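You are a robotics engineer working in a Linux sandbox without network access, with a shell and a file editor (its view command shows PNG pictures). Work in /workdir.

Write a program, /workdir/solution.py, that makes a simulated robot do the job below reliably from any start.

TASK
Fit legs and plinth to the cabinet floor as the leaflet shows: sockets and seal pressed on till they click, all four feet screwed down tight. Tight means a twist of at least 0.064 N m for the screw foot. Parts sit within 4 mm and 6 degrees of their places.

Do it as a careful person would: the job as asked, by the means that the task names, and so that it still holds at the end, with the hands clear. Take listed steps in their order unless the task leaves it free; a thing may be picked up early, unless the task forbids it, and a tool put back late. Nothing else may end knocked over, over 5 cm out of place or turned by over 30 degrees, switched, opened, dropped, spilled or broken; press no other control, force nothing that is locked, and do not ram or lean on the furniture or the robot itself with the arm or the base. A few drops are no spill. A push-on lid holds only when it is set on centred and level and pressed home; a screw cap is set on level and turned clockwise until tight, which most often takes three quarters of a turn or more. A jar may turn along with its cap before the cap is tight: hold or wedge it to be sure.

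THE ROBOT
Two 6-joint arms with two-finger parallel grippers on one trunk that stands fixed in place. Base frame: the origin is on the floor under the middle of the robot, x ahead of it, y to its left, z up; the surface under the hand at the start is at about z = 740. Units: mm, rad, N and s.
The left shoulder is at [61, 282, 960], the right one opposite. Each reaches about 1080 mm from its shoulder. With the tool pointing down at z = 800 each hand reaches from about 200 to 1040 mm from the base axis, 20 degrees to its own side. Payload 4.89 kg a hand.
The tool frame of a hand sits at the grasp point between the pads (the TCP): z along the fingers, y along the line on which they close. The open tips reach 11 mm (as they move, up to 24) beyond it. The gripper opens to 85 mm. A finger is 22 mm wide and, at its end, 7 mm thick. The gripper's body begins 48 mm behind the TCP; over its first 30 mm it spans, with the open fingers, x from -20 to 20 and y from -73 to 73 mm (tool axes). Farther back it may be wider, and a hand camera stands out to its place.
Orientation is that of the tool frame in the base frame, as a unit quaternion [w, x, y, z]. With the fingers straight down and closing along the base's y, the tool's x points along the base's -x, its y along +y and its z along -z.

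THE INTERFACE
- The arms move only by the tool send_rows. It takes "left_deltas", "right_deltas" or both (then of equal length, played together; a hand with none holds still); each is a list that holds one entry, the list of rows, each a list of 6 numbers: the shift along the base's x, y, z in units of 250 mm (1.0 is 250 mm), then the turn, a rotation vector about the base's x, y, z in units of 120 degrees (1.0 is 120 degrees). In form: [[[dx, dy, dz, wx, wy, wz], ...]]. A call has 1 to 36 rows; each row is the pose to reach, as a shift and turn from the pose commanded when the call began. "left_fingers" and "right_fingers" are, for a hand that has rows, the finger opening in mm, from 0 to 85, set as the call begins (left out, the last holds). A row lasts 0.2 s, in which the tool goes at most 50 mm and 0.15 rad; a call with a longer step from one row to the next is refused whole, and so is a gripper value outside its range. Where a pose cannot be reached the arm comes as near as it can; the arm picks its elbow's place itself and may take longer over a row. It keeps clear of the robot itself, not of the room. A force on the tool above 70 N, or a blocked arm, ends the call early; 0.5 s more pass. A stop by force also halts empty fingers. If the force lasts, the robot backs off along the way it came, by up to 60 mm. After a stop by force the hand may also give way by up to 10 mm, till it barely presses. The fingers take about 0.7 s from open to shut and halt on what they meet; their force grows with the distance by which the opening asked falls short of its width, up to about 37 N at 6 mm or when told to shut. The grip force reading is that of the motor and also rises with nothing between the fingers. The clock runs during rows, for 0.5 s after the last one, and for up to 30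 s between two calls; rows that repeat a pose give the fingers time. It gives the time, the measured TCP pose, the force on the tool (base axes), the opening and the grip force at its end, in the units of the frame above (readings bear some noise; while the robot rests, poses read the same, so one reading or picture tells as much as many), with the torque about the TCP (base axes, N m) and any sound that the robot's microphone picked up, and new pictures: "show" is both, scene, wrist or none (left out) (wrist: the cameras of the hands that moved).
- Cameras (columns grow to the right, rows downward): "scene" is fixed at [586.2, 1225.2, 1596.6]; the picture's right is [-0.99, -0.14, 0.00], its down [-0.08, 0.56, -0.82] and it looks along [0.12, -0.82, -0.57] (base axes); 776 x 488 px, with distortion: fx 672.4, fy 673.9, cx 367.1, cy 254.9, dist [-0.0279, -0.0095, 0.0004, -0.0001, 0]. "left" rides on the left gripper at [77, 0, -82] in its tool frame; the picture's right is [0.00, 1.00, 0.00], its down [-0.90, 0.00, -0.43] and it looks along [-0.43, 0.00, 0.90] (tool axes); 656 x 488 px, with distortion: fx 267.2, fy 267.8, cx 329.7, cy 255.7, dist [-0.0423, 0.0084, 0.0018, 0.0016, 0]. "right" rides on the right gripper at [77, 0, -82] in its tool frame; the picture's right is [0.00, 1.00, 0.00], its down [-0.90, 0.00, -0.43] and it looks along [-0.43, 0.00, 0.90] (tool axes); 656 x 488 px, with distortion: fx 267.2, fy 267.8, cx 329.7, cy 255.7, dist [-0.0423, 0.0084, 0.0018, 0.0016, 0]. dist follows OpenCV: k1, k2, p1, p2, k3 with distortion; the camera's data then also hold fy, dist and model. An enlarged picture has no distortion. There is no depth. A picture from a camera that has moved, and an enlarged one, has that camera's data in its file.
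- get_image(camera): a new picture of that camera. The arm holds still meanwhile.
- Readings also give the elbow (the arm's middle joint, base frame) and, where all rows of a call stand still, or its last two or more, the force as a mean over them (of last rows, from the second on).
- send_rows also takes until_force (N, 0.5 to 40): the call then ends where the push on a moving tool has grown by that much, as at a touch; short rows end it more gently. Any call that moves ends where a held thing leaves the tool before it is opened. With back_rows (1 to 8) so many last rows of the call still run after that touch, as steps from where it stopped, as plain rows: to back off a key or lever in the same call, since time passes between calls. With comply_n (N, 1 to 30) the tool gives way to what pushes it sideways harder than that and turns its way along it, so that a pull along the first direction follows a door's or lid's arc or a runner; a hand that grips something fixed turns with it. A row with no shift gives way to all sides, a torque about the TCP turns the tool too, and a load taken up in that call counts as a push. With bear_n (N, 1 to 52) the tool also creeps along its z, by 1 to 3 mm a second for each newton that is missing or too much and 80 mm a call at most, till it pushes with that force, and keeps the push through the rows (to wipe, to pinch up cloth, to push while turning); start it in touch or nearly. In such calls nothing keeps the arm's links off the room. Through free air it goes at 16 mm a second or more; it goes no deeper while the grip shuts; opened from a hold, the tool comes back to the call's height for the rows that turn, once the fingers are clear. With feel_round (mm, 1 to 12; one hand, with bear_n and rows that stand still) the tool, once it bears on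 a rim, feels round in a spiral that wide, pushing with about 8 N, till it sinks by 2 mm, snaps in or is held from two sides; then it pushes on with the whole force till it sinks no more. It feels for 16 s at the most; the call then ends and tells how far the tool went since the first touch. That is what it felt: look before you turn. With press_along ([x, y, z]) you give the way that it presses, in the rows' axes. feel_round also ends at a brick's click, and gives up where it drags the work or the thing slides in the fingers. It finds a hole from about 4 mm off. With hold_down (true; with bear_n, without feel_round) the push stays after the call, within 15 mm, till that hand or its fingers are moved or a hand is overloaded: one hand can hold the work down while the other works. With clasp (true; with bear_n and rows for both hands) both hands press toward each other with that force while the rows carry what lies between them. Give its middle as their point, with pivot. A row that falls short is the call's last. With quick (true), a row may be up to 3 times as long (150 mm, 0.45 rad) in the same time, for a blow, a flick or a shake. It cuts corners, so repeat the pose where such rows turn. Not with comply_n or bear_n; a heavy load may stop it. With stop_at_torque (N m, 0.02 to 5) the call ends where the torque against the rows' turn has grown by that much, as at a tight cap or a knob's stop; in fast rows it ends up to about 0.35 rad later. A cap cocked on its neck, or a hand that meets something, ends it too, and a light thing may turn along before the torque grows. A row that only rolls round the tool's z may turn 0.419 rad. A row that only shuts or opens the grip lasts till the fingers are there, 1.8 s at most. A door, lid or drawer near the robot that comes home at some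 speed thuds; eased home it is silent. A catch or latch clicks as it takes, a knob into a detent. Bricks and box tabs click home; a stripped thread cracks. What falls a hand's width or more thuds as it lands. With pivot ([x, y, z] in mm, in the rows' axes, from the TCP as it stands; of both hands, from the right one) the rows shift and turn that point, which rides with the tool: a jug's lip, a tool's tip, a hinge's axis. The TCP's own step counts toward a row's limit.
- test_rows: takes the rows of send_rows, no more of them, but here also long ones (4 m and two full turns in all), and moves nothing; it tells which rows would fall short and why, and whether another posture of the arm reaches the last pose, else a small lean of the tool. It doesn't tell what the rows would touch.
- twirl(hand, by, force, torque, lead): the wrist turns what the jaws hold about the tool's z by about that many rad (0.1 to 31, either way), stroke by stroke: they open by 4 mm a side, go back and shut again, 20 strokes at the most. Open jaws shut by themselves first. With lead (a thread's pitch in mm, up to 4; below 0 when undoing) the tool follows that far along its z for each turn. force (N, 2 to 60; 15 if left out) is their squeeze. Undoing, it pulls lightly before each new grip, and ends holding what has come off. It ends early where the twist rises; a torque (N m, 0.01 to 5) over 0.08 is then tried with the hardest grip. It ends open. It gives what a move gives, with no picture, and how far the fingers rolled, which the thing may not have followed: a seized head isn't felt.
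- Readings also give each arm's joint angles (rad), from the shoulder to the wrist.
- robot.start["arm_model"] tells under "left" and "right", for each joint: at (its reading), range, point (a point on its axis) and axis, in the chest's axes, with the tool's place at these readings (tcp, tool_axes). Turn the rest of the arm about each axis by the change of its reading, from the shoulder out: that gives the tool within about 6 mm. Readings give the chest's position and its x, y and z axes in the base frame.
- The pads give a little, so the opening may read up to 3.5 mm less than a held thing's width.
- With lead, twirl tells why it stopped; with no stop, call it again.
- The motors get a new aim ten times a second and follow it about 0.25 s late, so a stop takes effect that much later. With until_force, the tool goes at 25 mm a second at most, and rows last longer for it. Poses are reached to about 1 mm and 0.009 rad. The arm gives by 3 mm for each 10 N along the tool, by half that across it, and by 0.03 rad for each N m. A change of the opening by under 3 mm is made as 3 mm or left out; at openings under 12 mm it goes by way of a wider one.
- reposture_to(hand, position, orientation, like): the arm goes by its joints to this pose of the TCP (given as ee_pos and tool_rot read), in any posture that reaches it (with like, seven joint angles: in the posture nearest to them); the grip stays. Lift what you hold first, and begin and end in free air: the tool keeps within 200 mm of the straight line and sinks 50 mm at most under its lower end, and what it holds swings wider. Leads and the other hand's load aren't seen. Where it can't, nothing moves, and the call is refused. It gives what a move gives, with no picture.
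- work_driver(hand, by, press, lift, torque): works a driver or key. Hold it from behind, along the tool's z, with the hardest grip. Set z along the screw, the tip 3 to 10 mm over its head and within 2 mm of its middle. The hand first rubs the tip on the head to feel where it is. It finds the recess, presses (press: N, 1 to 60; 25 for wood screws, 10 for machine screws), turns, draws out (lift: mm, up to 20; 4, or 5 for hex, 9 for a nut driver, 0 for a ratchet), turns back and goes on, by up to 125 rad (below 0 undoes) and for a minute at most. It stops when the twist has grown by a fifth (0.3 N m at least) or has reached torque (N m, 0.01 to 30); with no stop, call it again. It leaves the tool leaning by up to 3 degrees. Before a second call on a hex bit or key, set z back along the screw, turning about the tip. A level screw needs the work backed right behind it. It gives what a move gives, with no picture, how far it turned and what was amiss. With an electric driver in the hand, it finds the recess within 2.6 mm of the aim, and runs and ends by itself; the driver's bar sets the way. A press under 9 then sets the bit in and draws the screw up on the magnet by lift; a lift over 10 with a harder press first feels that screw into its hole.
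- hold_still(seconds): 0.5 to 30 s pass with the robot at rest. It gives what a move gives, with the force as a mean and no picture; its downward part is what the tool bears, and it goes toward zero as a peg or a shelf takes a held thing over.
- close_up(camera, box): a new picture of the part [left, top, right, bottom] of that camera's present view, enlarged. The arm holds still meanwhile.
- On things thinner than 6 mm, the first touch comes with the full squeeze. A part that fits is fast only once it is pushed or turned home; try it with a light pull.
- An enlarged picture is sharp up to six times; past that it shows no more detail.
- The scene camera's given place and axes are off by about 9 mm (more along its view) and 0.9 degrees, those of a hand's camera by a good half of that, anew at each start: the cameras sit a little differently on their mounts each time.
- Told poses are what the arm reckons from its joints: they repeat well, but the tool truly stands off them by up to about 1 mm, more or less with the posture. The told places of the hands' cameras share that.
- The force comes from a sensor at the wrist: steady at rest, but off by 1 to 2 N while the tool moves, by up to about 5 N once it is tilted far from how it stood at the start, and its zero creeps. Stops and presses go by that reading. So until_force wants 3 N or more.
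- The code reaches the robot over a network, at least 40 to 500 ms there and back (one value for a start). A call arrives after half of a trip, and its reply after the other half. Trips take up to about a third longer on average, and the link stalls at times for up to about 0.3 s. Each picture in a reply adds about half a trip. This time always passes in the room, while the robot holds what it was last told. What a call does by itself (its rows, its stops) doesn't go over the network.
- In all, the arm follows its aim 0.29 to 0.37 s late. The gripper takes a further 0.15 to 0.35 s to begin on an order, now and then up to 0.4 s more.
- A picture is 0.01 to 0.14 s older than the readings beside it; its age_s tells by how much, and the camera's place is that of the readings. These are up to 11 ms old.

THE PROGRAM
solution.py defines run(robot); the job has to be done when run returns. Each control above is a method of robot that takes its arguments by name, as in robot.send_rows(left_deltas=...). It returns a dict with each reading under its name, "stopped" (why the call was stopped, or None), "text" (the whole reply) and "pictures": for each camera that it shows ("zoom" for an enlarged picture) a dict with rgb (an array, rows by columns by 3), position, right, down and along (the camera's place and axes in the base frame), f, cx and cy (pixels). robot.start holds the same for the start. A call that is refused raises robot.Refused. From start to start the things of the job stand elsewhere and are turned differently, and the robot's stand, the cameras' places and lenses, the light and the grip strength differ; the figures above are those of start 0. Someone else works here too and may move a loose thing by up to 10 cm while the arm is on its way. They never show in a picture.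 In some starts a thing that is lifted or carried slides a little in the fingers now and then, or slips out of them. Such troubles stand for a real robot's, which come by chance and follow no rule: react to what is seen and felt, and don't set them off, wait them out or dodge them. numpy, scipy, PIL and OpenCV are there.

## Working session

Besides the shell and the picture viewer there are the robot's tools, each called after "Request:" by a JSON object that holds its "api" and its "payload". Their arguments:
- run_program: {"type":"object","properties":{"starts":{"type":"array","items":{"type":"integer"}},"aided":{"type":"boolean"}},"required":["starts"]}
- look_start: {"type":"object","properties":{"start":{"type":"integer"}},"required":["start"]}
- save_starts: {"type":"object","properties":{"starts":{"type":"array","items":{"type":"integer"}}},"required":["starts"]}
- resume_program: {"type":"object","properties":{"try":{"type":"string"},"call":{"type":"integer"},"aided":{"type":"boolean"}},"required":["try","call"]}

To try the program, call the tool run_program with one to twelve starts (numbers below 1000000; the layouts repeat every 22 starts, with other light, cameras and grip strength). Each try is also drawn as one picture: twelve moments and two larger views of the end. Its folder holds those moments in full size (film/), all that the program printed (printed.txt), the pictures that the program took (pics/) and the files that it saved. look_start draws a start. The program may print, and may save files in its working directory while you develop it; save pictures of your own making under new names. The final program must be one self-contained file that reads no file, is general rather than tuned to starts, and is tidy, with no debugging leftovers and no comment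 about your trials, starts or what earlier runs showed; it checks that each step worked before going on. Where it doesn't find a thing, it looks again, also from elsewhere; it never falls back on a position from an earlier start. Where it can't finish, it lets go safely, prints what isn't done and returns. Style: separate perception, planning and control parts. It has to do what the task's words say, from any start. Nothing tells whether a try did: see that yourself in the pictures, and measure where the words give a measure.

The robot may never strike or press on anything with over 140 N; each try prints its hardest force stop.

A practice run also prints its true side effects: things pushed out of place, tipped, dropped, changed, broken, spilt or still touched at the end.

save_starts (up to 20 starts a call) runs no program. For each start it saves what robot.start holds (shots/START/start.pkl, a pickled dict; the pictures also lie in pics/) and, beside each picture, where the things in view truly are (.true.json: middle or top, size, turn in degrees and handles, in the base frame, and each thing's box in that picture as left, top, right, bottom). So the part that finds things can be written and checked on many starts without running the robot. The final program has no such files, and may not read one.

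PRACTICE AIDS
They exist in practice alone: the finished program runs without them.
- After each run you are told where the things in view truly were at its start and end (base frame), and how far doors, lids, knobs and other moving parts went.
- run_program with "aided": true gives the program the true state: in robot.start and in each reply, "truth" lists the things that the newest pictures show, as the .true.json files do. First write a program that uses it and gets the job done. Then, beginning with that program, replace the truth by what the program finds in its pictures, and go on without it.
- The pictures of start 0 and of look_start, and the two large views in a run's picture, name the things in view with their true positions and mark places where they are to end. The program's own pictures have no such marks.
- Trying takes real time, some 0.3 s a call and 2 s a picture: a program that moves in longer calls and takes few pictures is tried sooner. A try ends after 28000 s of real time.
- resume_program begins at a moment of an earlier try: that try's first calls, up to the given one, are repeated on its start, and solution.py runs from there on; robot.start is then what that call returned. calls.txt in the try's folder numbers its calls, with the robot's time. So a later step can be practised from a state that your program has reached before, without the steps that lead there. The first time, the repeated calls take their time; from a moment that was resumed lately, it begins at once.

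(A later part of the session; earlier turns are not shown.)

```bash
cd /workdir && cat src/a_geometry.py
```

```text
"""Fit the legs and the plinth to a cabinet floor, in the order of the leaflet.

The file has five parts: geometry (shapes of the kit and of the robot), perception (finding
things in pictures), planning (grasps, regrasps and paths), control (moving the arms) and the
job itself. Lengths are in mm, and a pose is a 4 x 4 matrix.
"""
import collections
import contextlib
import functools
import itertools
from dataclasses import dataclass

import cv2
import numpy as np
from scipy import ndimage, optimize
from scipy.spatial.transform import Rotation

# ======================================================================================
# Geometry
# ======================================================================================

inv = np.linalg.inv
norm = np.linalg.norm
UP = np.array([0.0, 0.0, 1.0])


def shift(x=0.0, y=0.0, z=0.0):
    pose = np.eye(4)
    pose[:3, 3] = x, y, z
    return pose


def spin(rotvec):
    pose = np.eye(4)
    pose[:3, :3] = Rotation.from_rotvec(rotvec).as_matrix()
    return pose


def turn(axis, degrees):
    return spin(np.radians(degrees) * np.eye(3)["xyz".index(axis)])


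def apply(pose, points):
    """Points (M, 3) carried by one pose, or by each of a stack of poses."""
    return points @ np.swapaxes(pose[..., :3, :3], -1, -2) + pose[..., None, :3, 3]


def nudge(pose, twist, about):
    """The pose shifted by twist[:3] and turned by twist[3:] about a point."""
    return shift(*(about + twist[:3])) @ spin(twist[3:]) @ shift(*-about) @ pose


def turn_between(a, b):
    """Rotation vector, in base axes, that takes the axes of pose a to those of pose b."""
    return Rotation.from_matrix(b[:3, :3] @ a[:3, :3].T).as_rotvec()


def blend(a, b, share):
    pose = spin(share * turn_between(a, b)) @ a
    pose[:3, 3] = a[:3, 3] + share * (b[:3, 3] - a[:3, 3])
    return pose


def heading(pose):
    return np.degrees(np.arctan2(pose[1, 0], pose[0, 0]))


def lean(pose):
    return np.degrees(np.arccos(np.clip(pose[..., 2, 2], -1, 1)))


def grid(*axes):
    return np.stack(np.meshgrid(*axes, indexing="ij"), -1).reshape(-1, len(axes))


def spaced(low, high, step):
    return np.linspace(low, high, int(np.ceil(abs(high - low) / step)) + 1)


def circle(radius, step):
    angles = spaced(0, 2 * np.pi, min(step / radius, 0.8))[:-1]
    return np.c_[np.cos(angles), np.sin(angles), np.zeros(len(angles))]


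class Solids:
    """A set of boxes and round rods, each with a frame of its own."""

    def __init__(self, frames=(), halves=(), rounds=()):
        self.frames = np.reshape(frames, (-1, 4, 4)).astype(float)
        self.halves = np.reshape(halves, (-1, 3)).astype(float)
        self.rounds = np.array(rounds, bool)

    def __add__(self, other):
        return Solids(np.concatenate([self.frames, other.frames]),
                      np.concatenate([self.halves, other.halves]),
                      np.concatenate([self.rounds, other.rounds]))

    def __iter__(self):
        return zip(self.frames, self.halves, self.rounds)

    def moved(self, pose):
        return Solids(pose @ self.frames, self.halves, self.rounds)

    def grown(self, by):
        return Solids(self.frames, np.maximum(self.halves + by, 0.01), self.rounds)

    def local(self, points):
        return (points - self.frames[:, None, :3, 3]) @ self.frames[:, :3, :3]

    def distances(self, points):
        """Signed distance of each point (columns) from each solid (rows)."""
        p = np.abs(self.local(points))
        p[self.rounds, :, 0] = np.hypot(p[self.rounds, :, 0], p[self.rounds, :, 1])
        p[self.rounds, :, 1] = -1e6
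        p -= self.halves[:, None]
        return norm(np.maximum(p, 0), axis=2) + np.minimum(p.max(2), 0)

    def distance(self, points):
        return self.distances(points).min(0, initial=1e3)

    def only(self, keep):
        return Solids(self.frames[keep], self.halves[keep], self.rounds[keep])

    def near(self, point, reach):
        return self.only(self.distances(point[None])[:, 0] < reach)

    def hide(self, points, eye):
        """Which of the points these solids hide from the eye."""
        start = self.local(points)
        way = self.local(eye[None]) - start
        way[np.abs(way) < 1e-9] = 1e-9
        a, b = (-self.halves[:, None] - start) / way, (self.halves[:, None] - start) / way
        enter, leave = np.minimum(a, b), np.maximum(a, b)
        s, w = start[self.rounds, :, :2], way[self.rounds, :, :2]
        square = (w * w).sum(2)
        middle = -(s * w).sum(2) / square
        chord = middle ** 2 - ((s * s).sum(2) - self.halves[self.rounds, :1] ** 2) / square
        chord = np.sign(chord) * np.sqrt(np.abs(chord))
        enter[self.rounds, :, :2] = (middle - chord)[..., None]
        leave[self.rounds, :, :2] = (middle + chord)[..., None]
        return (np.maximum(enter.max(2), 0) < np.minimum(leave.min(2), 1)).any(0)

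    def corners(self):
        """For each solid, points whose convex hull it is."""
        for frame, half, is_round in self:
            if is_round:
                ring = circle(1, 0.4)
                unit = np.r_[ring + UP, ring - UP]
            else:
                unit = grid((-1, 1), (-1, 1), (-1, 1))
            yield apply(frame, unit * half)

    def skin(self, step):
        """Points spread over the outer surface."""
        found = []
        for frame, half, is_round in self:
            if is_round:
                ring = circle(half[0], step) * half[0]
                points = np.concatenate([ring + UP * z for z in spaced(-half[2], half[2], step)]
                                        + [np.array([UP, -UP]) * half[2]])
            else:
                points = grid(*(spaced(-h, h, step) for h in half))
                points = points[(np.abs(points) > half - 1e-6).any(1)]
            found.append(apply(frame, points))
        points = np.concatenate(found)
        return points[self.distance(points) > -0.5]


def box(x0, x1, y0, y1, z0, z1):
    low, high = np.array([x0, y0, z0]), np.array([x1, y1, z1])
    return Solids(shift(*(low + high) / 2), np.abs(high - low) / 2, [False])


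def rod(radius, z0, z1, x=0.0, y=0.0):
    return Solids(shift(x, y, (z0 + z1) / 2), [radius, radius, (z1 - z0) / 2], [True])


def rod_between(a, b, radius):
    way = (b - a) / norm(b - a)
    frame = shift(*a)
    frame[:3, :3] = Rotation.align_vectors(way, UP)[0].as_matrix()
    return rod(radius, 0, norm(b - a)).moved(frame)


def joined(solids):
    return sum(solids, Solids())


def line_edge(a, b, step=3.0):
    """Edge samples are rows of a point and the direction of the edge there."""
    a, b = np.array(a, float), np.array(b, float)
    count = max(2, int(norm(b - a) / step))
    points = a + np.outer((np.arange(count) + 1) / (count + 1), b - a)
    return np.c_[points, np.tile((b - a) / norm(b - a), (count, 1))]


def round_edge(radius, z, x=0.0, y=0.0, step=3.0):
    ring = circle(radius, step)
    return np.c_[ring * radius + (x, y, z), np.cross(UP, ring)]


def moved_edges(pose, edges):
    return np.c_[apply(pose, edges[:, :3]), edges[:, 3:] @ pose[:3, :3].T]


def square_edge(x0, x1, y0, y1, z, step=3.0):
    ends = [(x0, y0, z), (x1, y0, z), (x1, y1, z), (x0, y1, z)]
    return np.concatenate([line_edge(ends[i - 1], ends[i], step) for i in range(4)])


def box_edges(x0, x1, y0, y1, z0, z1, step=3.0):
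    posts = [line_edge((x, y, z0), (x, y, z1), step) for x in (x0, x1) for y in (y0, y1)]
    return np.concatenate(posts + [square_edge(x0, x1, y0, y1, z, step) for z in (z0, z1)])


class Shape:
    """What a kind of thing looks like and what room it takes, in its own frame."""

    def __init__(self, name, tone, solids, edges, barrels=(), folds=1, bore=None, lookalikes=()):
        self.name, self.tone, self.solids = name, tone, solids
        self.edges = np.concatenate(edges)
        self.barrels = barrels        # (x, y, radius, z0, z1) of round walls seen in outline
        self.folds = folds            # turns about z that look the same; 0 if it is round
        self.bore = bore or Solids()  # room inside the solids that is in fact empty
        corners = np.concatenate(list(solids.corners()))
        self.middle = (corners.min(0) + corners.max(0)) / 2
        self.radius = norm(corners - self.middle, axis=1).max()
        self.skin = solids.skin(max(7.0, self.radius / 12))
        self.round, self.long = folds not in (1, 2), self.radius > 100
        self.lookalikes = [shift(*self.middle) @ twist @ shift(*-self.middle)
                           for twist in lookalikes]

    def centre(self, pose):
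        return apply(pose, self.middle[None])[..., 0, :]

    def differs(self, a, b):
        """How far two poses lie apart, in mm and degrees; the roll of a round thing is ignored."""
        if self.round:
            angle = lean(inv(a) @ b)
        else:
            angle = np.degrees(norm(turn_between(self.twin_near(a, b), b)))
        return norm(self.centre(a) - self.centre(b)), angle

    def twins(self):
        """The turns of the frame that leave the thing as it is."""
        count = self.folds or 12
        return np.array([turn("z", 360 * i / count) for i in range(count)])

    def twin_near(self, pose, other):
        return min(pose @ self.twins(), key=lambda twin: norm(turn_between(twin, other)))

    def outline(self, eye):
        """All edge samples for an eye at this place, hidden ones included."""
        found = [self.edges]
        for x, y, radius, z0, z1 in self.barrels:
            away = np.hypot(eye[0] - x, eye[1] - y)
            if away > 1.2 * radius:
                toward, spread = np.arctan2(eye[1] - y, eye[0] - x), np.arccos(radius / away)
                for angle in (toward - spread, toward + spread):
                    at = x + radius * np.cos(angle), y + radius * np.sin(angle)
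                    found.append(line_edge((*at, z0), (*at, z1), 2.0))
        return np.concatenate(found)


# The origin of a part is on its axis at its lower face, and z points up as the part is fitted.
SOCKET = Shape(
    "leg socket", "grey",
    box(-33, 33, -25, 25, 0, 5) + rod(22, 5, 29) + rod(21, 29, 30)
    + rod(4.7, -10, 0, x=-20) + rod(4.7, -10, 0, x=20),
    [box_edges(-32.7, 32.7, -24.7, 24.7, 0.3, 4.7), round_edge(21, 30),
     square_edge(-11.35, 11.35, -11.35, 11.35, 30, 1.5)],
    barrels=[(0, 0, 22, 5, 29)], folds=2,
    lookalikes=[turn("z", roll) for roll in range(30, 180, 30)])
TUBE = Shape(
    "leg tube", "grey", box(-11, 11, -11, 11, 0, 24) + rod(16, 24, 98) + rod(14, 98, 100),
    [box_edges(-10.8, 10.8, -10.8, 10.8, 0.2, 24, 1.5), round_edge(16, 24), round_edge(14, 100)],
    barrels=[(0, 0, 16, 24, 78), (0, 0, 15.7, 78, 98)], folds=4,
    lookalikes=[turn("y", end) @ turn("z", roll) for end in (0, 180) for roll in range(0, 90, 18)]
    + [shift(z=-20), shift(z=20)])
CLIP = Shape(
    "plinth clip", "red",
    rod(21, 0, 14) + box(20, 47, -6.5, 6.5, 0, 8) + rod(4, 8, 19, x=40) + rod(1.5, 19, 24, x=40),
    [round_edge(radius, z) for radius in (16.5, 21) for z in (0, 14)]
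    + [round_edge(4, 19, x=40, step=1.5), round_edge(1.5, 24, x=40),
       box_edges(20, 46.8, -6.3, 6.3, 0.2, 7.8, 2.0)],
    barrels=[(0, 0, 21, 0, 14), (40, 0, 4, 8, 19)], bore=rod(16.5, -20, 34),
    lookalikes=[shift(z=-10) @ turn("x", 180)])
FOOT = Shape(
    "screw foot", "grey", rod(20, 0, 24) + rod(26.8, 24, 34),
    [round_edge(20, 0), round_edge(26.8, 24), round_edge(26.8, 34)],
    barrels=[(0, 0, 20, 0, 24), (0, 0, 26.8, 24, 34)], folds=0, lookalikes=[turn("x", 180)])
BOARD = Shape(
    "plinth board", "blue",
    box(-150, 150, -8, 8, 0, 115)
    + joined(box(x - 13.5, x + 13.5, 8, 36, 40, 45) + box(x - 13.5, x + 13.5, 8, 11, 45, 64)
             for x in (-100, 100)),
    [box_edges(-149.8, 149.8, -7.8, 7.8, 0.2, 114.8, 6.0)]
    + [line_edge((x, -7.8, 114.8), (x, 7.8, 114.8), 1.5) for x in (-149.8, 149.8)]
    + [edge for x in (-100, 100)
       for edge in (box_edges(x - 13.5, x + 13.5, 11, 36, 40, 45, 2.0),
                    square_edge(x - 6.75, x + 6.75, 21.25, 30.75, 45, 1.5),
                    box_edges(x - 13.5, x + 13.5, 8, 11, 45, 64))],
    lookalikes=[shift(y=-28) @ turn("z", 180), turn("y", 180), shift(y=-28) @ turn("x", 180)])
SEAL = Shape(
    "plinth seal", "white",
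    box(-150, 150, -11.5, 11.5, 11, 14)
    + joined(box(-150, 150, 8.5 * side, 11.5 * side, 0, 11) for side in (-1, 1)),
    [square_edge(-149.8, 149.8, -11.3, 11.3, 13.8, 4.0)]
    + [line_edge((-150, y, 0), (150, y, 0), 4.0) for y in (-11.3, -8.6, 8.6, 11.3)]
    + [line_edge((x, -11.3, 13.8), (x, 11.3, 13.8), 1.5) for x in (-149.8, 149.8)]
    + [line_edge((x, y, 0), (x, y, 11), 2.0)
       for x in (-150, 150) for y in (-11.3, -8.6, 8.6, 11.3)],
    folds=2, lookalikes=[turn("x", roll) for roll in range(30, 360, 30)])

# The floor's origin is the middle of its upper face, with x toward the yellow stripe.
LEGS = [(x, y) for x in (45, -85) for y in (-100, 100)]
HOLES = np.array([(x, y + side, 0.0) for x, y in LEGS for side in (-20, 20)])
STRIPE = (103.5, 118.5)
FLOOR = Shape(
    "cabinet floor", "white", box(-130, 130, -150, 150, -18, 0),
    [square_edge(-130, 130, -150, 150, 0, 10.0)]
    + [line_edge((x, -150, 0), (x, 150, 0), 12.0) for x in STRIPE]
    + [round_edge(5, 0, x, y) for x, y, _ in HOLES])
LEAFLET = Shape(
    "leaflet", "white", box(0, 297, -210, 210, -130, 0).moved(turn("y", -60)),
    [moved_edges(turn("y", -60), square_edge(0, 297, -210, 210, 0, 10.0))])

# What stands fixed around the floor, in the floor's frame.
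BENCH_Z, TRAY_Z = -30.0, -18.0
BENCH = box(-205, 495, -600, 600, -90, BENCH_Z)
TRAY = box(-165, 165, -445, 445, BENCH_Z, TRAY_Z)
FIXTURES = (
    joined(box(x - 4, x + 4, y - 28, y + 28, TRAY_Z, -6)
           for x in (-141, -109, -56, -24) for y in (300, 400))
    + joined(box(30, 150, *span, TRAY_Z, 5) for span in ((289, 303), (327, 383), (407, 421)))
    + joined(box(*span, 289, 421, TRAY_Z, 5) for span in ((30, 42), (66, 114), (138, 150)))
    + joined(box(x * 100, x * 141, y * 151, y * 161, TRAY_Z, -7)
             + box(x * 131, x * 141, y * 118, y * 161, TRAY_Z, -7)
             for x in (-1, 1) for y in (-1, 1))
    + joined(box(x * 115, x * 139, y - 5, y + 5, TRAY_Z, 12) for x in (-1, 1) for y in (-432, -404))
    + box(-110, 110, -361, -349, TRAY_Z, 0))

# Where each part belongs, in the floor's frame.
SEATS = {
    SOCKET: [shift(x, y, 0) @ turn("z", 90) for x, y in LEGS],
    TUBE: [shift(x, y, 8) for x, y in LEGS],
    CLIP: [shift(x, y, 30) for x, y in LEGS[:2]],
    FOOT: [shift(x, y, 86) for x, y in LEGS],
    BOARD: [shift(111, 0, 0) @ turn("z", 90)],
    SEAL: [shift(111, 0, 104) @ turn("z", 90)],
}
BASE = Shape("floor with its sockets", "white",
             FLOOR.solids + joined(SOCKET.solids.moved(seat) for seat in SEATS[SOCKET]),
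             [FLOOR.edges] + [moved_edges(seat, SOCKET.edges) for seat in SEATS[SOCKET]])


@dataclass
class Joint:
    """How a kind of part goes onto what carries it, its host."""
    entry: float    # height over its seat at which it meets the host
    home: float     # height under which it is surely in
    zone: Solids    # where it does so; the host's edges in there are the marks to aim by
    push: float     # N
    wiggle: float   # degrees by which it is turned to and fro if it catches
    slant: float    # degrees of slant of the hand that begin to matter
    releases: list  # where it may be let go, relative to its seat, each with a cost
    snaps: bool = False


def rocked(degrees, y, z):
    return shift(0, y, z) @ turn("x", degrees) @ shift(0, -y, -z)


JOINTS = {
    SOCKET: Joint(10, -3, rod(30, -1, 1), 50, 4, 20, [(shift(), 0)], snaps=True),
    TUBE: Joint(22, 4, rod(25, 21, 23), 10, 7, 35, [(shift(), 0)]),
    CLIP: Joint(78, 4, rod(20, 77, 79), 8, 3, 30, [(shift(z=z), z / 7) for z in (0, 7, 14)]),
    FOOT: Joint(22, 4, rod(20, 21, 23), 6, 7, 25, [(shift(z=9), 0)]),
    BOARD: Joint(14, 7, rod(9, 37, 56, -100, 26) + rod(9, 37, 56, 100, 26), 8, 1.2, 50,
                 [(shift(), 0), (rocked(-4, 26, 42), 3)]),
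    SEAL: Joint(11, -3, box(-150, 150, -9, 9, 10, 12), 50, 0.7, 40, [(shift(), 0)], snaps=True),
}

FINGERS_DOWN = turn("y", 180)
WIDE_OPEN = 85.0


def finger_reach(gap):
    """How far the finger tips reach beyond the TCP; the linkage swings them out as they shut."""
    return 24 - 57.15 * (0.995 - np.sqrt(1 - (gap / 114.3 - 0.1) ** 2))


def slanted_link(y0, z0, y1, z1, half_width, half_thickness):
    length = np.hypot(y1 - y0, z1 - z0)
    link = box(-half_width, half_width, -half_thickness, half_thickness, -5, length + 5)
    return link.moved(shift(0, y0, z0) @ spin([np.arctan2(y0 - y1, z1 - z0), 0, 0]))


@functools.lru_cache(maxsize=None)
def finger_solids(gap):
    """Both fingers with their links, in the tool's frame."""
    tip, pad = finger_reach(gap), gap / 2
    elbow = np.interp(gap, (16, 50, 85), (58, 66, 64)), np.interp(gap, (16, 85), (-68, -86))
    finger = (box(-11, 11, pad, pad + 7, tip - 38, tip)
              + box(-11, 11, pad + 7, pad + 13, tip - 42, tip - 6)
              + box(-14, 14, pad + 2, pad + 33, tip - 57, tip - 40)
              + slanted_link(13, -77, pad + 8, tip - 45, 20, 6)
              + slanted_link(*elbow, pad + 27, tip - 52, 12, 7))
    return finger + finger.moved(turn("z", 180))


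PALM = box(-20, 20, -42, 42, -103, -62) + box(-20, 20, -20, 20, -62, -46)
LENS = np.array([77.0, 0.0, -82.0])
HAND_BODY = (rod(39, -195, -103) + box(-56, -30, -16, 16, -120, -82)
             + box(-14, 14, -14, 14, -28, 0).moved(shift(*LENS) @ turn("y", -25.5))
             + box(38, 75, -8, 8, -127, -100))


@functools.lru_cache(maxsize=None)
def hand_solids(gap):
    return finger_solids(gap) + PALM + HAND_BODY


@functools.lru_cache(maxsize=None)
def hand_skin(gap):
    """Points on the hand, close together at the finger tips."""
    fingers = finger_solids(gap)
    fine = fingers.skin(7.5)
    coarse = (fingers + PALM + HAND_BODY).skin(20.0)
    return np.r_[fine[fine[:, 2] > finger_reach(gap) - 24], coarse]


class Kinematics:
    """Closed-form kinematics of one arm, with the elbow up and the wrist as at the start."""

    FREE = [0, 1, 3, 4, 5, 6]

    def __init__(self, start, side):
        model = start["arm_model"][side]
        points = np.array(model["point"])[self.FREE]
        axes = np.array(model["axis"])[self.FREE]
        self.sign = 1.0 if side == "left" else -1.0
        self.base = points[0] + start["chest position"]
        self.limits = np.array(model["range"])[self.FREE]
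        across = axes[1] / norm(axes[1])
        steps = np.diff(points, axis=0)
        self.upper, self.fore = norm(np.cross(steps[1:3], across), axis=1)
        self.offset = (points[4] - points[0]) @ across
        self.link = abs(steps[4] @ axes[4])
        self.tool = abs((np.array(model["tcp"]) - points[4]) @ axes[5])

    def solve(self, poses):
        """Joint angles for a stack of poses, and the room (mm) that is left to the arm's reach.

        The room is negative where a pose is out of reach or beyond a joint's range.
        """
        wrist = poses[..., :3, 3] - self.tool * poses[..., :3, 2] - self.base
        radius = np.maximum(np.hypot(wrist[..., 0], wrist[..., 1]), abs(self.offset) + 1)
        head = np.arctan2(wrist[..., 1], wrist[..., 0]) - np.arcsin(self.offset / radius)
        cos, sin = np.cos(head)[..., None], np.sin(head)[..., None]
        ahead = cos * poses[..., 0, :3] + sin * poses[..., 1, :3]
        aside = cos * poses[..., 1, :3] - sin * poses[..., 0, :3]
        axes = np.stack([ahead, aside, poses[..., 2, :3]], -2)
        x, z = axes[..., 0], axes[..., 2]
        bend = np.arccos(np.clip(-self.sign * z[..., 1], -1, 1))
        pitch = np.arctan2(-z[..., 0], -z[..., 2])
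        back = np.stack([-np.cos(pitch), 0 * pitch, np.sin(pitch)], -1)
        roll = np.arctan2((x * np.cross(z, back)).sum(-1), (x * back).sum(-1))
        out = np.sqrt(radius ** 2 - self.offset ** 2) + self.link * back[..., 0]
        high = wrist[..., 2] + self.link * back[..., 2]
        span = np.hypot(out, high)
        elbow = np.arccos(np.clip((span ** 2 - self.upper ** 2 - self.fore ** 2)
                                  / (2 * self.upper * self.fore), -1, 1))
        shoulder = np.arctan2(out, high) - np.arctan2(self.fore * np.sin(elbow),
                                                      self.upper + self.fore * np.cos(elbow))
        joints = np.stack([-self.sign * head, shoulder, elbow, shoulder + elbow - pitch, bend,
                           -self.sign * roll], -1)
        spare = np.minimum(joints - self.limits[:, 0], self.limits[:, 1] - joints)
        allowed = ((np.delete(spare, 2, -1).min(-1) > 0.1) & (np.sin(bend) > 0.3)
                   & (joints[..., 3] > 0.45) & (elbow < 2.5))
        return joints, np.where(allowed, self.upper + self.fore - 0.3 - span, -1e3)

    def chain(self, joints):
        """The tool's pose, and the corners of the arm from the shoulder to the wrist."""
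        q = joints
        frame = shift(*self.base) @ spin([0, 0, -self.sign * q[0]])
        frame = frame @ spin([0, q[1], 0])
        corners = [(frame @ (0, self.offset, 0, 1))[:3]]
        frame = frame @ shift(z=self.upper)
        corners += [(frame @ (0, self.offset, 0, 1))[:3], frame[:3, 3]]
        frame = frame @ spin([0, q[2], 0]) @ shift(z=self.fore)
        corners.append(frame[:3, 3])
        frame = frame @ shift(y=self.offset) @ spin([0, -q[3], 0])
        corners.append(frame[:3, 3])
        frame = frame @ shift(x=self.link) @ spin([self.sign * (q[4] - np.pi / 2), 0, 0])
        corners.append(frame[:3, 3])
        tool = frame @ FINGERS_DOWN @ spin([0, 0, -self.sign * q[5]]) @ shift(z=self.tool)
        corners.append((tool @ (0, 0, -195, 1))[:3])
        return tool, np.array(corners)

    def balls(self, joints):
        """Centres and radii of balls that hold the arm, the hand apart."""
        _, corners = self.chain(joints)
        centres, radii = [corners[3:4]], [80]
        for a, b, count, radius in zip(corners, corners[1:], (6, 3, 8, 3, 3, 2),
                                       (70, 70, 66, 66, 62, 56)):
            centres.append(np.linspace(a, b, count))
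            radii += [radius] * count
        return np.concatenate(centres), np.array(radii, float)
```

```bash
cd /workdir && sed -n 1,420p src/b_perception.py
```

```text
# ======================================================================================
# Perception
# ======================================================================================

def camera_pose(picture):
    pose = shift(*picture["position"])
    axes = np.array([picture["right"], picture["down"], picture["along"]]).T
    pose[:3, :3] = Rotation.from_matrix(axes).as_matrix()
    return pose


class View:
    """A picture freed of distortion, with its camera's place and what blocks its sight."""

    def __init__(self, picture, correction=np.eye(4), blockers=Solids()):
        self.f, self.centre = picture["f"], np.array([picture["cx"], picture["cy"]])
        self.rgb = np.ascontiguousarray(picture["rgb"])
        self.size = np.array(self.rgb.shape[1::-1])
        self.told, self.blockers = camera_pose(picture), blockers
        self.pose = self.told @ correction
        self.tray = None  # the colour in which it shows the tray, once that is worked out
        if "dist" in picture:
            (cx, cy), f = self.centre, self.f
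            given, wanted = (np.array([[f, 0, cx], [0, fy, cy], [0, 0, 1.0]])
                             for fy in (picture.get("fy", f), f))
            maps = cv2.initUndistortRectifyMap(given, np.array(picture["dist"], float), None,
                                               wanted, tuple(self.size), cv2.CV_32FC1)
            self.rgb = cv2.remap(self.rgb, *maps, cv2.INTER_CUBIC, borderMode=cv2.BORDER_REPLICATE)

    @property
    def eye(self):
        return self.pose[:3, 3]

    def correct(self, correction):
        self.pose = self.told @ correction
        self.__dict__.pop("blind", None)

    def project(self, points):
        """Pixel places and depths of points."""
        local = (points - self.eye) @ self.pose[:3, :3]
        depth = local[..., 2]
        return local[..., :2] * (self.f / np.maximum(depth, 2.0))[..., None] + self.centre, depth

    def on_plane(self, pixels, plane):
        """Where the rays through pixels meet the xy plane of a pose, in that pose's frame."""
        camera = inv(plane) @ self.pose
        rays = np.c_[(pixels - self.centre) / self.f, np.ones(len(pixels))] @ camera[:3, :3].T
        return camera[:3, 3] - rays * (camera[2, 3] / rays[:, 2:])

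    def frames(self, pixels, depth, margin=0.0):
        return ((pixels > margin) & (pixels < self.size - 1 - margin)).all(-1) & (depth > 20)

    def silhouette(self, solids):
        mask = np.zeros(self.rgb.shape[:2], np.uint8)
        for corners in solids.corners():
            pixels, depth = self.project(corners)
            if depth.min() > 0:
                outline = cv2.convexHull(np.rint(pixels.clip(-9e3, 9e3) * 8).astype(np.int32))
                cv2.fillConvexPoly(mask, outline, 1, shift=3)
        return mask > 0

    def blind(self):
        return self.silhouette(self.blockers.grown(1.5))

    @functools.lru_cache(maxsize=10)
    def slopes(self):
        """The structure tensor of the picture, with colour counting more than brightness."""
        root = np.sqrt(self.rgb.astype(np.float32) + 4)
        mixed = cv2.GaussianBlur(2 * root - 1.2 * root.mean(2, keepdims=True), (0, 0), 0.7)
        dx, dy = (cv2.Scharr(mixed, -1, *order, scale=1 / 32) for order in ((1, 0), (0, 1)))
        return np.dstack([(dx * dx - dy * dy).mean(2), 2 * (dx * dy).mean(2)])

    def edges_across(self, pixels, normals, reach):
        """Offsets (px) and strengths (0 to 1) of the best edges along each normal."""
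        offsets = np.arange(-reach - 1, reach + 2)
        places = (pixels[:, None] + offsets[:, None] * normals[:, None]).astype(np.float32)
        tensor = cv2.remap(self.slopes(), places, None, cv2.INTER_LINEAR)
        nx, ny = normals.T[..., None]
        slope = np.sqrt(np.maximum(tensor[..., 0] * (nx * nx - ny * ny)
                                   + tensor[..., 1] * 2 * nx * ny, 0))
        before, here, after = slope[:, :-2], slope[:, 1:-1], slope[:, 2:]
        peaks = np.where((here > before) & (here >= after), here, 0)
        fine = offsets[1:-1] + (before - after) / np.minimum(2 * (before + after - 2 * here), -1e-6)
        best = np.argsort(-peaks / (1 + np.abs(offsets[1:-1]) / reach), axis=1)[:, :4]
        fine, peaks = (np.take_along_axis(values, best, 1) for values in (fine, peaks))
        return np.where(peaks > 0, fine, 0), peaks ** 2 / (peaks ** 2 + 0.2 ** 2)

    def read(self, image, points):
        """The values of a per-pixel image at points, and which of the points are in sight."""
        matrix = inv(self.pose)[:3].astype(np.float32)
        x, y, z = matrix[:, :3] @ points.T.astype(np.float32) + matrix[:, 3:]
        scale = np.float32(self.f) / np.maximum(z, 2)
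        (cx, cy), (width, height) = (self.centre + 0.5).tolist(), self.size.tolist()
        column, row = (x * scale + cx).astype(np.int32), (y * scale + cy).astype(np.int32)
        sight = (column > 0) & (column < width) & (row > 0) & (row < height) & (z > 20)
        index = np.where(sight, row * width + column, 0)
        return image.reshape(-1, *image.shape[2:])[index], sight & ~self.blind.ravel()[index]


def dark_spots(view):
    """Centres of the small dark spots on bright ground in a picture."""
    grey = cv2.cvtColor(view.rgb, cv2.COLOR_RGB2GRAY).astype(np.float32) + 1
    ground = cv2.morphologyEx(grey, cv2.MORPH_CLOSE,
                              cv2.getStructuringElement(cv2.MORPH_ELLIPSE, (25, 25)))
    shade = grey / ground
    _, _, stats, _ = cv2.connectedComponentsWithStats((shade < 0.7).astype(np.uint8))
    bright, spots = 0.7 * np.percentile(grey, 98), []
    for x, y, width, height, area in stats[1:]:
        patch = np.s_[y - 2:y + height + 2, x - 2:x + width + 2]
        if (5 < area < 400 and area > 0.5 * width * height and min(x, y) >= 2
                and np.percentile(grey[patch], 80) > bright and not view.blind[patch].any()):
            row, column = ndimage.center_of_mass(np.clip((0.92 - shade[patch]) / 0.4, 0, 1))
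            spots.append((x - 2 + column, y - 2 + row))
    return np.reshape(spots, (-1, 2))


def match_holes(view, floor):
    """The floor's holes that a picture shows: their places on the floor and in the picture."""
    spots = dark_spots(view)
    places = view.on_plane(spots, floor)
    near = (np.abs(places[:, :2]) < (150, 190)).all(1)
    spots, places = spots[near], places[near]
    best = np.empty((0, 3)), np.empty((0, 2))
    for angle, place, hole in itertools.product((0, -7, 7, -14, 14), places, HOLES):
        if norm(place - hole) < 60:
            holes = apply(turn("z", angle), HOLES - hole) + place
            gaps = norm(places[None] - holes[:, None], axis=2)
            found = gaps.min(1) < 13
            if found.sum() > max(len(best[0]), 4):
                best = HOLES[found], spots[gaps.argmin(1)[found]]
    return best


def calibrate(views, floor):
    """How a hand's camera truly sits and where the floor lies, from pictures of its holes."""
    matches = [(view, *match_holes(view, floor)) for view in views]
    matches = [match for match in matches if len(match[1])]
    if len(matches) < 3:
        return None

    def unpack(x):
        return (shift(*x[:3]) @ spin(x[3:6] / 1e3),
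                floor @ shift(*x[6:9]) @ spin([0, 0, x[9] / 1e3]))

    def errors(x):
        correction, pose = unpack(x)
        found = [x[:6] / (50, 50, 50, 100, 100, 100)]
        for view, holes, spots in matches:
            view.pose = view.told @ correction
            found.append((view.project(apply(pose, holes))[0] - spots).ravel())
        return np.concatenate(found)

    rough = optimize.least_squares(errors, np.zeros(10), loss="soft_l1")
    fine = optimize.least_squares(errors, rough.x, loss="cauchy", f_scale=0.4)
    return unpack(fine.x) if np.median(np.abs(errors(fine.x))) < 0.5 else None


@dataclass
class Fit:
    """A pose found in pictures; quality is the share of the expected edges that show there."""
    pose: np.ndarray
    quality: float
    samples: int

    @property
    def merit(self):
        """Grows with each edge sample that shows, and falls with each that does not."""
        return (self.quality - 0.25) * self.samples

    @property
    def rank(self):
        """For comparing poses of one thing, of which some show more edges than others."""
        return self.quality * self.samples ** 0.25


def edge_evidence(shape, pose, view, others, reach):
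    """For each edge sample in sight: its pixel shift per twist, and the edges found near it."""
    outline = shape.outline(apply(inv(pose), view.eye[None])[0])
    points, ways = apply(pose, outline[:, :3]), outline[:, 3:] @ pose[:3, :3].T
    pixels, depth = view.project(points)
    keep = view.frames(pixels, depth, 4)
    if keep.any():
        hiders = shape.solids.grown(-0.7).moved(pose) + view.blockers + others
        keep[keep] = ~hiders.hide(points[keep], view.eye)
    across = np.cross(points - view.eye, ways)
    keep &= norm(across, axis=1) > 0.25 * norm(points - view.eye, axis=1)
    if not keep.any():
        return None
    points, pixels, depth, across = points[keep], pixels[keep], depth[keep], across[keep]
    normals = (across @ view.pose[:3, :3])[:, :2]
    length = norm(normals, axis=1, keepdims=True)
    gain = across / length * (view.f / depth[:, None])
    jacobian = np.c_[gain, np.cross(points - apply(pose, shape.middle[None]), gain)]
    span = max(3, int(reach * view.f / depth.mean() + 1))
    return jacobian, *view.edges_across(pixels, normals / length, span)


def fit_edges(shape, guess, views, others=Solids(), reaches=(5, 3, 1.5), slack=(10, 0.3)):
    """Draw a shape's edges onto those of the pictures.

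    The reaches (mm) are how far each round searches. The slack is how far the guess may be off,
    in mm and rad, as one pair or for each of the six freedoms in the base axes.
    """
    stiffness = np.diag(1 / np.repeat(slack, 6 // len(slack)) ** 2)
    pose, moved = guess, np.zeros(6)
    for reach in reaches:
        found = [edge_evidence(shape, pose, view, others, reach) for view in views]
        found = [evidence for evidence in found if evidence]
        if not found:
            return Fit(guess, 0.0, 0)
        jacobian, offsets, strengths = map(np.concatenate, zip(*found))
        scale = norm(jacobian[:, :3], axis=1, keepdims=True)
        twist = np.zeros(6)
        for share in (0.6, 0.5, 0.4, 0.3, 0.25, 0.2, 0.2, 0.2):
            spread = np.maximum(share * reach * scale, 0.6)
            errors = offsets - (jacobian @ twist)[:, None]
            belief = strengths * np.exp(-0.5 * (errors / spread) ** 2)
            weights = belief / (belief.sum(1, keepdims=True) + 0.25) / spread ** 2 / 8
            twist = np.linalg.solve((jacobian.T * weights.sum(1)) @ jacobian + stiffness,
                                    jacobian.T @ (weights * offsets).sum(1) - stiffness @ moved)
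        moved += twist
        pose = nudge(pose, twist, apply(pose, shape.middle[None])[0])
    errors = (offsets - (jacobian @ twist)[:, None]) / np.maximum(0.6 * scale, 0.8)
    return Fit(pose, (strengths * np.exp(-0.5 * errors ** 2)).max(1).mean(), len(offsets))


def floor_guesses(view, height):
    """Poses of the floor that put its holes on the dark spots of a picture, best first."""
    places, guesses = view.on_plane(dark_spots(view), shift(z=height)), []
    spans = norm(places[:, None] - places, axis=2)
    for first, second in itertools.permutations(HOLES, 2):
        way = second - first
        for i, j in np.argwhere(np.triu(np.abs(spans / norm(way) - 1) < 0.06)):
            seen = places[j] - places[i]
            yaw = np.arctan2(np.cross(way, seen)[2], way @ seen)
            pose = shift(*places[i]) @ spin(yaw * UP) @ shift(*-first)
            misses = norm(apply(pose, HOLES)[:, None] - places, axis=2).min(1)
            guesses.append((np.minimum(misses, 12).mean(), shift(z=height) @ pose))
    distinct = []
    for _, pose in sorted(guesses, key=lambda guess: guess[0]):
        if len(distinct) < 24 and all(norm(pose - other) > 15 for other in distinct):
            distinct.append(pose)
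    return distinct


def find_floor(views, height):
    """The rough pose of the cabinet floor, from its holes, its outline and its stripe."""
    fits = [fit_edges(FLOOR, guess, [view], reaches=(10, 6, 4, 2), slack=(20, 0.05))
            for view in views for guess in floor_guesses(view, height)]
    fit = max(fits, key=lambda fit: fit.merit, default=None)
    log("floor", [f"{f.merit:3.0f}:{f.quality:.2f}/{heading(f.pose):.0f}" for f in fits])  # DEV
    if fit and fit.quality > 0.72 and fit.samples > 50:
        return shift(*fit.pose[:2, 3], height) @ turn("z", heading(fit.pose))
    return None


def ramp(values, low, high):
    return np.clip((values - low) / (high - low), 0, 1)


def tray_colour(view, floor):
    """The logarithm of the wooden tray's colour in a picture, or None if too little shows."""
    places = grid(np.arange(-160, 161, 10), np.r_[-440:-170:10, 180:441:10], [TRAY_Z])
    colours, sight = view.read(view.rgb, apply(floor, places))
    colours = np.log(colours[sight] + 6.0)
    if len(colours) < 40:
        return None
    warmth = colours[:, 0] - colours[:, 2]
    return np.median(colours[warmth >= np.percentile(warmth, 25)], axis=0)


def tones_of(view):
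    """Maps of how surely each pixel of a view shows wood, red, blue, white or bright.

    Colours are taken relative to the tray's, which cancels the camera's cast and exposure.
    """
    colour = np.log(cv2.GaussianBlur(view.rgb.astype(np.float32), (0, 0), 0.7) + 6)
    r, g, b = cv2.split(colour - view.tray.astype(np.float32))
    red = ramp(r - 2 * g + b, 0.2, 0.45)
    wood = ramp(r - b, -0.37, -0.25) * (1 - red) * ramp(g, -1.3, -0.9)
    return {"red": red, "wood": wood, "blue": ramp(r - b, -0.52, -0.64),
            "white": ramp(g, 0.05, 0.35) * (1 - wood), "bright": ramp(g, 0.25, 0.5)}


def find_leaflet(views, floor):
    """The pose of the leaflet, which leans on its stand beyond the floor's stripe."""
    slope = turn("y", -60)
    rim = square_edge(0, 297, -210, 210, 0, 45)
    inner, outer = (apply(slope, rim[:, :3] + by * np.cross(rim[:, 3:], UP)) for by in (-9, 9))
    best = floor @ shift(250, 0, BENCH_Z + 5)
    for moves in (grid(np.arange(-110, 111, 12), np.arange(-380, 381, 12), np.arange(-28, 29, 4)),
                  grid(np.arange(-12, 13, 3), np.arange(-12, 13, 3), np.arange(-4, 5, 1))):
        turns = {angle: turn("z", angle) for angle in set(moves[:, 2])}
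        poses = np.array([turns[angle] for angle in moves[:, 2]])
        poses[:, :2, 3] = moves[:, :2]
        poses = best @ poses
        total, count = np.zeros((2, len(poses)))
        for view in views:
            white = tones_of(view)["white"]
            for pair in zip(inner, outer):
                (a, sight_a), (b, sight_b) = (view.read(white, apply(poses, point[None])[:, 0])
                                              for point in pair)
                total += (a - b) * sight_a * sight_b
                count += sight_a & sight_b
        best = poses[np.argmax(total / (count + 100))]
    fit = fit_edges(LEAFLET, best, views, reaches=(8, 4, 2), slack=(20, 20, 1, 0.01, 0.01, 0.1))
    return fit.pose if fit.quality > 0.3 else None


def emptiness(view, tone, floor, known):
    """Per pixel: how surely no thing of this tone lies along its ray, and how much that tells."""
    tones = tones_of(view)
    panel = view.silhouette(FLOOR.solids.moved(floor))
    bare = np.maximum(tones["wood"], tones["bright"] * panel)
    empty = {"grey": bare, "red": 1 - tones["red"], "white": 1 - tones["white"],
             "blue": np.maximum(bare, 0.6 * (1 - tones["blue"]))}[tone]
    coarse = grid(*(np.arange(0, size, 4) + 1.5 for size in view.size))
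    ground = view.on_plane(coarse, floor @ shift(z=BENCH_Z))
    ahead = view.project(apply(floor @ shift(z=BENCH_Z), ground))[1] > 0
    bench = ahead & (BENCH.distance(ground + UP * BENCH_Z) < 0.1)
    bench = cv2.resize(bench.reshape(-1, len(range(0, view.size[1], 4))).T.astype(np.uint8),
                       tuple(view.size), interpolation=cv2.INTER_NEAREST)
    telling = (bench > 0) & ~view.silhouette(known) | (tone in ("red", "blue"))
    return np.dstack([empty, np.maximum(empty, telling)])


def portions(count, size=10000):
    """Slices by which to work through a long array in little memory."""
    return [slice(first, first + size) for first in range(0, count, size)]


class Hull:
    """The room that things of one tone may fill, carved out of a block by many pictures."""

    STEP = 4.0

    def __init__(self, tone, views, floor, region, known):
        low, high = region
        self.frame, self.tone, self.views, self.known = floor @ shift(*low), tone, views, known
        axes = [np.arange(0, size, self.STEP, np.float32) for size in np.subtract(high, low)]
        points = apply(self.frame.astype(np.float32), grid(*axes))
        fill, cells = np.zeros(len(points), np.float32), np.arange(len(points), dtype=np.int32)
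        votes = np.zeros((len(points), 2), np.float32)
        for number, view in enumerate(views):
            empty, eye = emptiness(view, tone, floor, known), view.eye.astype(np.float32)
            for part in portions(len(points)):
                vote, sight = view.read(empty, points[part])
                away = np.square(points[part] - eye) @ np.ones(3, np.float32)
                votes[part] += vote * (sight * ramp(away, 800 ** 2, 400 ** 2))[:, None]
            if number % 2:
                left = votes[:, 0] < 1.2 + 0.45 * votes[:, 1]
                points, cells, votes = points[left], cells[left], votes[left]
        share = ramp((votes[:, 0] + 0.8) / (votes[:, 1] + 1.4), 0.5, 0.22)
        points, cells, share = points[share > 0], cells[share > 0], share[share > 0]
        solids = known + (BENCH + TRAY).moved(floor)
        for part in portions(len(points)):
            fill[cells[part]] = share[part] * (solids.distance(points[part]) > 1.5)
        self.fill = fill.reshape([len(axis) for axis in axes])

    def clear(self, solids):
        cells = np.argwhere(self.fill > 0)
        for part in portions(len(cells)):
            taken = solids.distance(apply(self.frame, cells[part] * self.STEP)) < 3
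            self.fill[tuple(cells[part][taken].T)] = 0

    def proposals(self, shape, places, each):
        """For each of the most likely places, poses in which a shape fills the hull well."""
        if shape.long:
            return self.long_proposals(shape, places - 1)
        turns, inside, shell = template(shape)
        margin = int(shape.radius / self.STEP) + 6
        fill = np.pad(np.uint8(self.fill * 255), margin)
        strides, flat = np.array(fill.strides, np.int32), fill.ravel()
        inside, shell = (np.rint(p / self.STEP).astype(np.int32) @ strides for p in (inside, shell))

        def scores(cell, which=slice(None)):
            index = np.int32((cell + margin) @ strides)
            return flat[index + inside[which]].mean(1) - 0.7 * flat[index + shell[which]].mean(1)

        thick = ndimage.uniform_filter(self.fill, 5 if shape.tone == "grey" else 7)[::2, ::2, ::2]
        cells = 2 * np.argwhere(thick > (0.5 if shape.tone == "grey" else 0.07))
        rough = np.array([scores(cell, slice(None, None, 1 + len(turns) // 300)).max()
                          for cell in cells])
        found = []
        while len(cells) and len(found) < places and rough.max() > 30:
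            around = cells[rough.argmax()] + grid(*[(-1, 0, 1)] * 3)
            fine = np.array([scores(cell) for cell in around])
            poses = []
            for k in np.argsort(-fine.max(0) - 20 * turns[:, 2, 2] ** 9)[:25 * each]:
                pose = self.frame @ shift(*around[fine[:, k].argmax()] * self.STEP) @ turns[k]
                if len(poses) < each and all(shape.differs(pose, old)[1] > 28 for old in poses):
                    poses.append(pose)
            found.append(poses)
            far = norm(cells - around[13], axis=1) * self.STEP > 24
            cells, rough = cells[far], rough[far]
        return found

    def lumps(self):
        """The large lumps of the hull: a frame in the middle of each, x along it, and its sizes."""
        for level in (0.5, 0.95):
            labels, _ = ndimage.label(self.fill > level, np.ones((3, 3, 3)))
            counts = np.bincount(labels.ravel())[1:]
            for label in 1 + np.argsort(-counts)[:min(10, np.sum(counts > 150))]:
                points = apply(self.frame, np.argwhere(labels == label) * self.STEP)
                along = np.linalg.eigh(np.cov(points.T))[1][:, 2]
                across = np.cross(UP, along) / max(norm(np.cross(UP, along)), 1e-9)
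                frame = np.eye(4)
                frame[:3, :3] = np.array([along, across, np.cross(along, across)]).T
                ends = np.percentile(points @ frame[:3, :3], (2, 98), axis=0)
                frame[:3, 3] = frame[:3, :3] @ ends.mean(0)
                yield frame, ends[1] - ends[0]

    def long_proposals(self, shape, places):
        """Poses that lay a long shape along the lumps that are most like it in size."""
        length, *others = 2 * shape.solids.halves[0]

        def misfit(lump):
```

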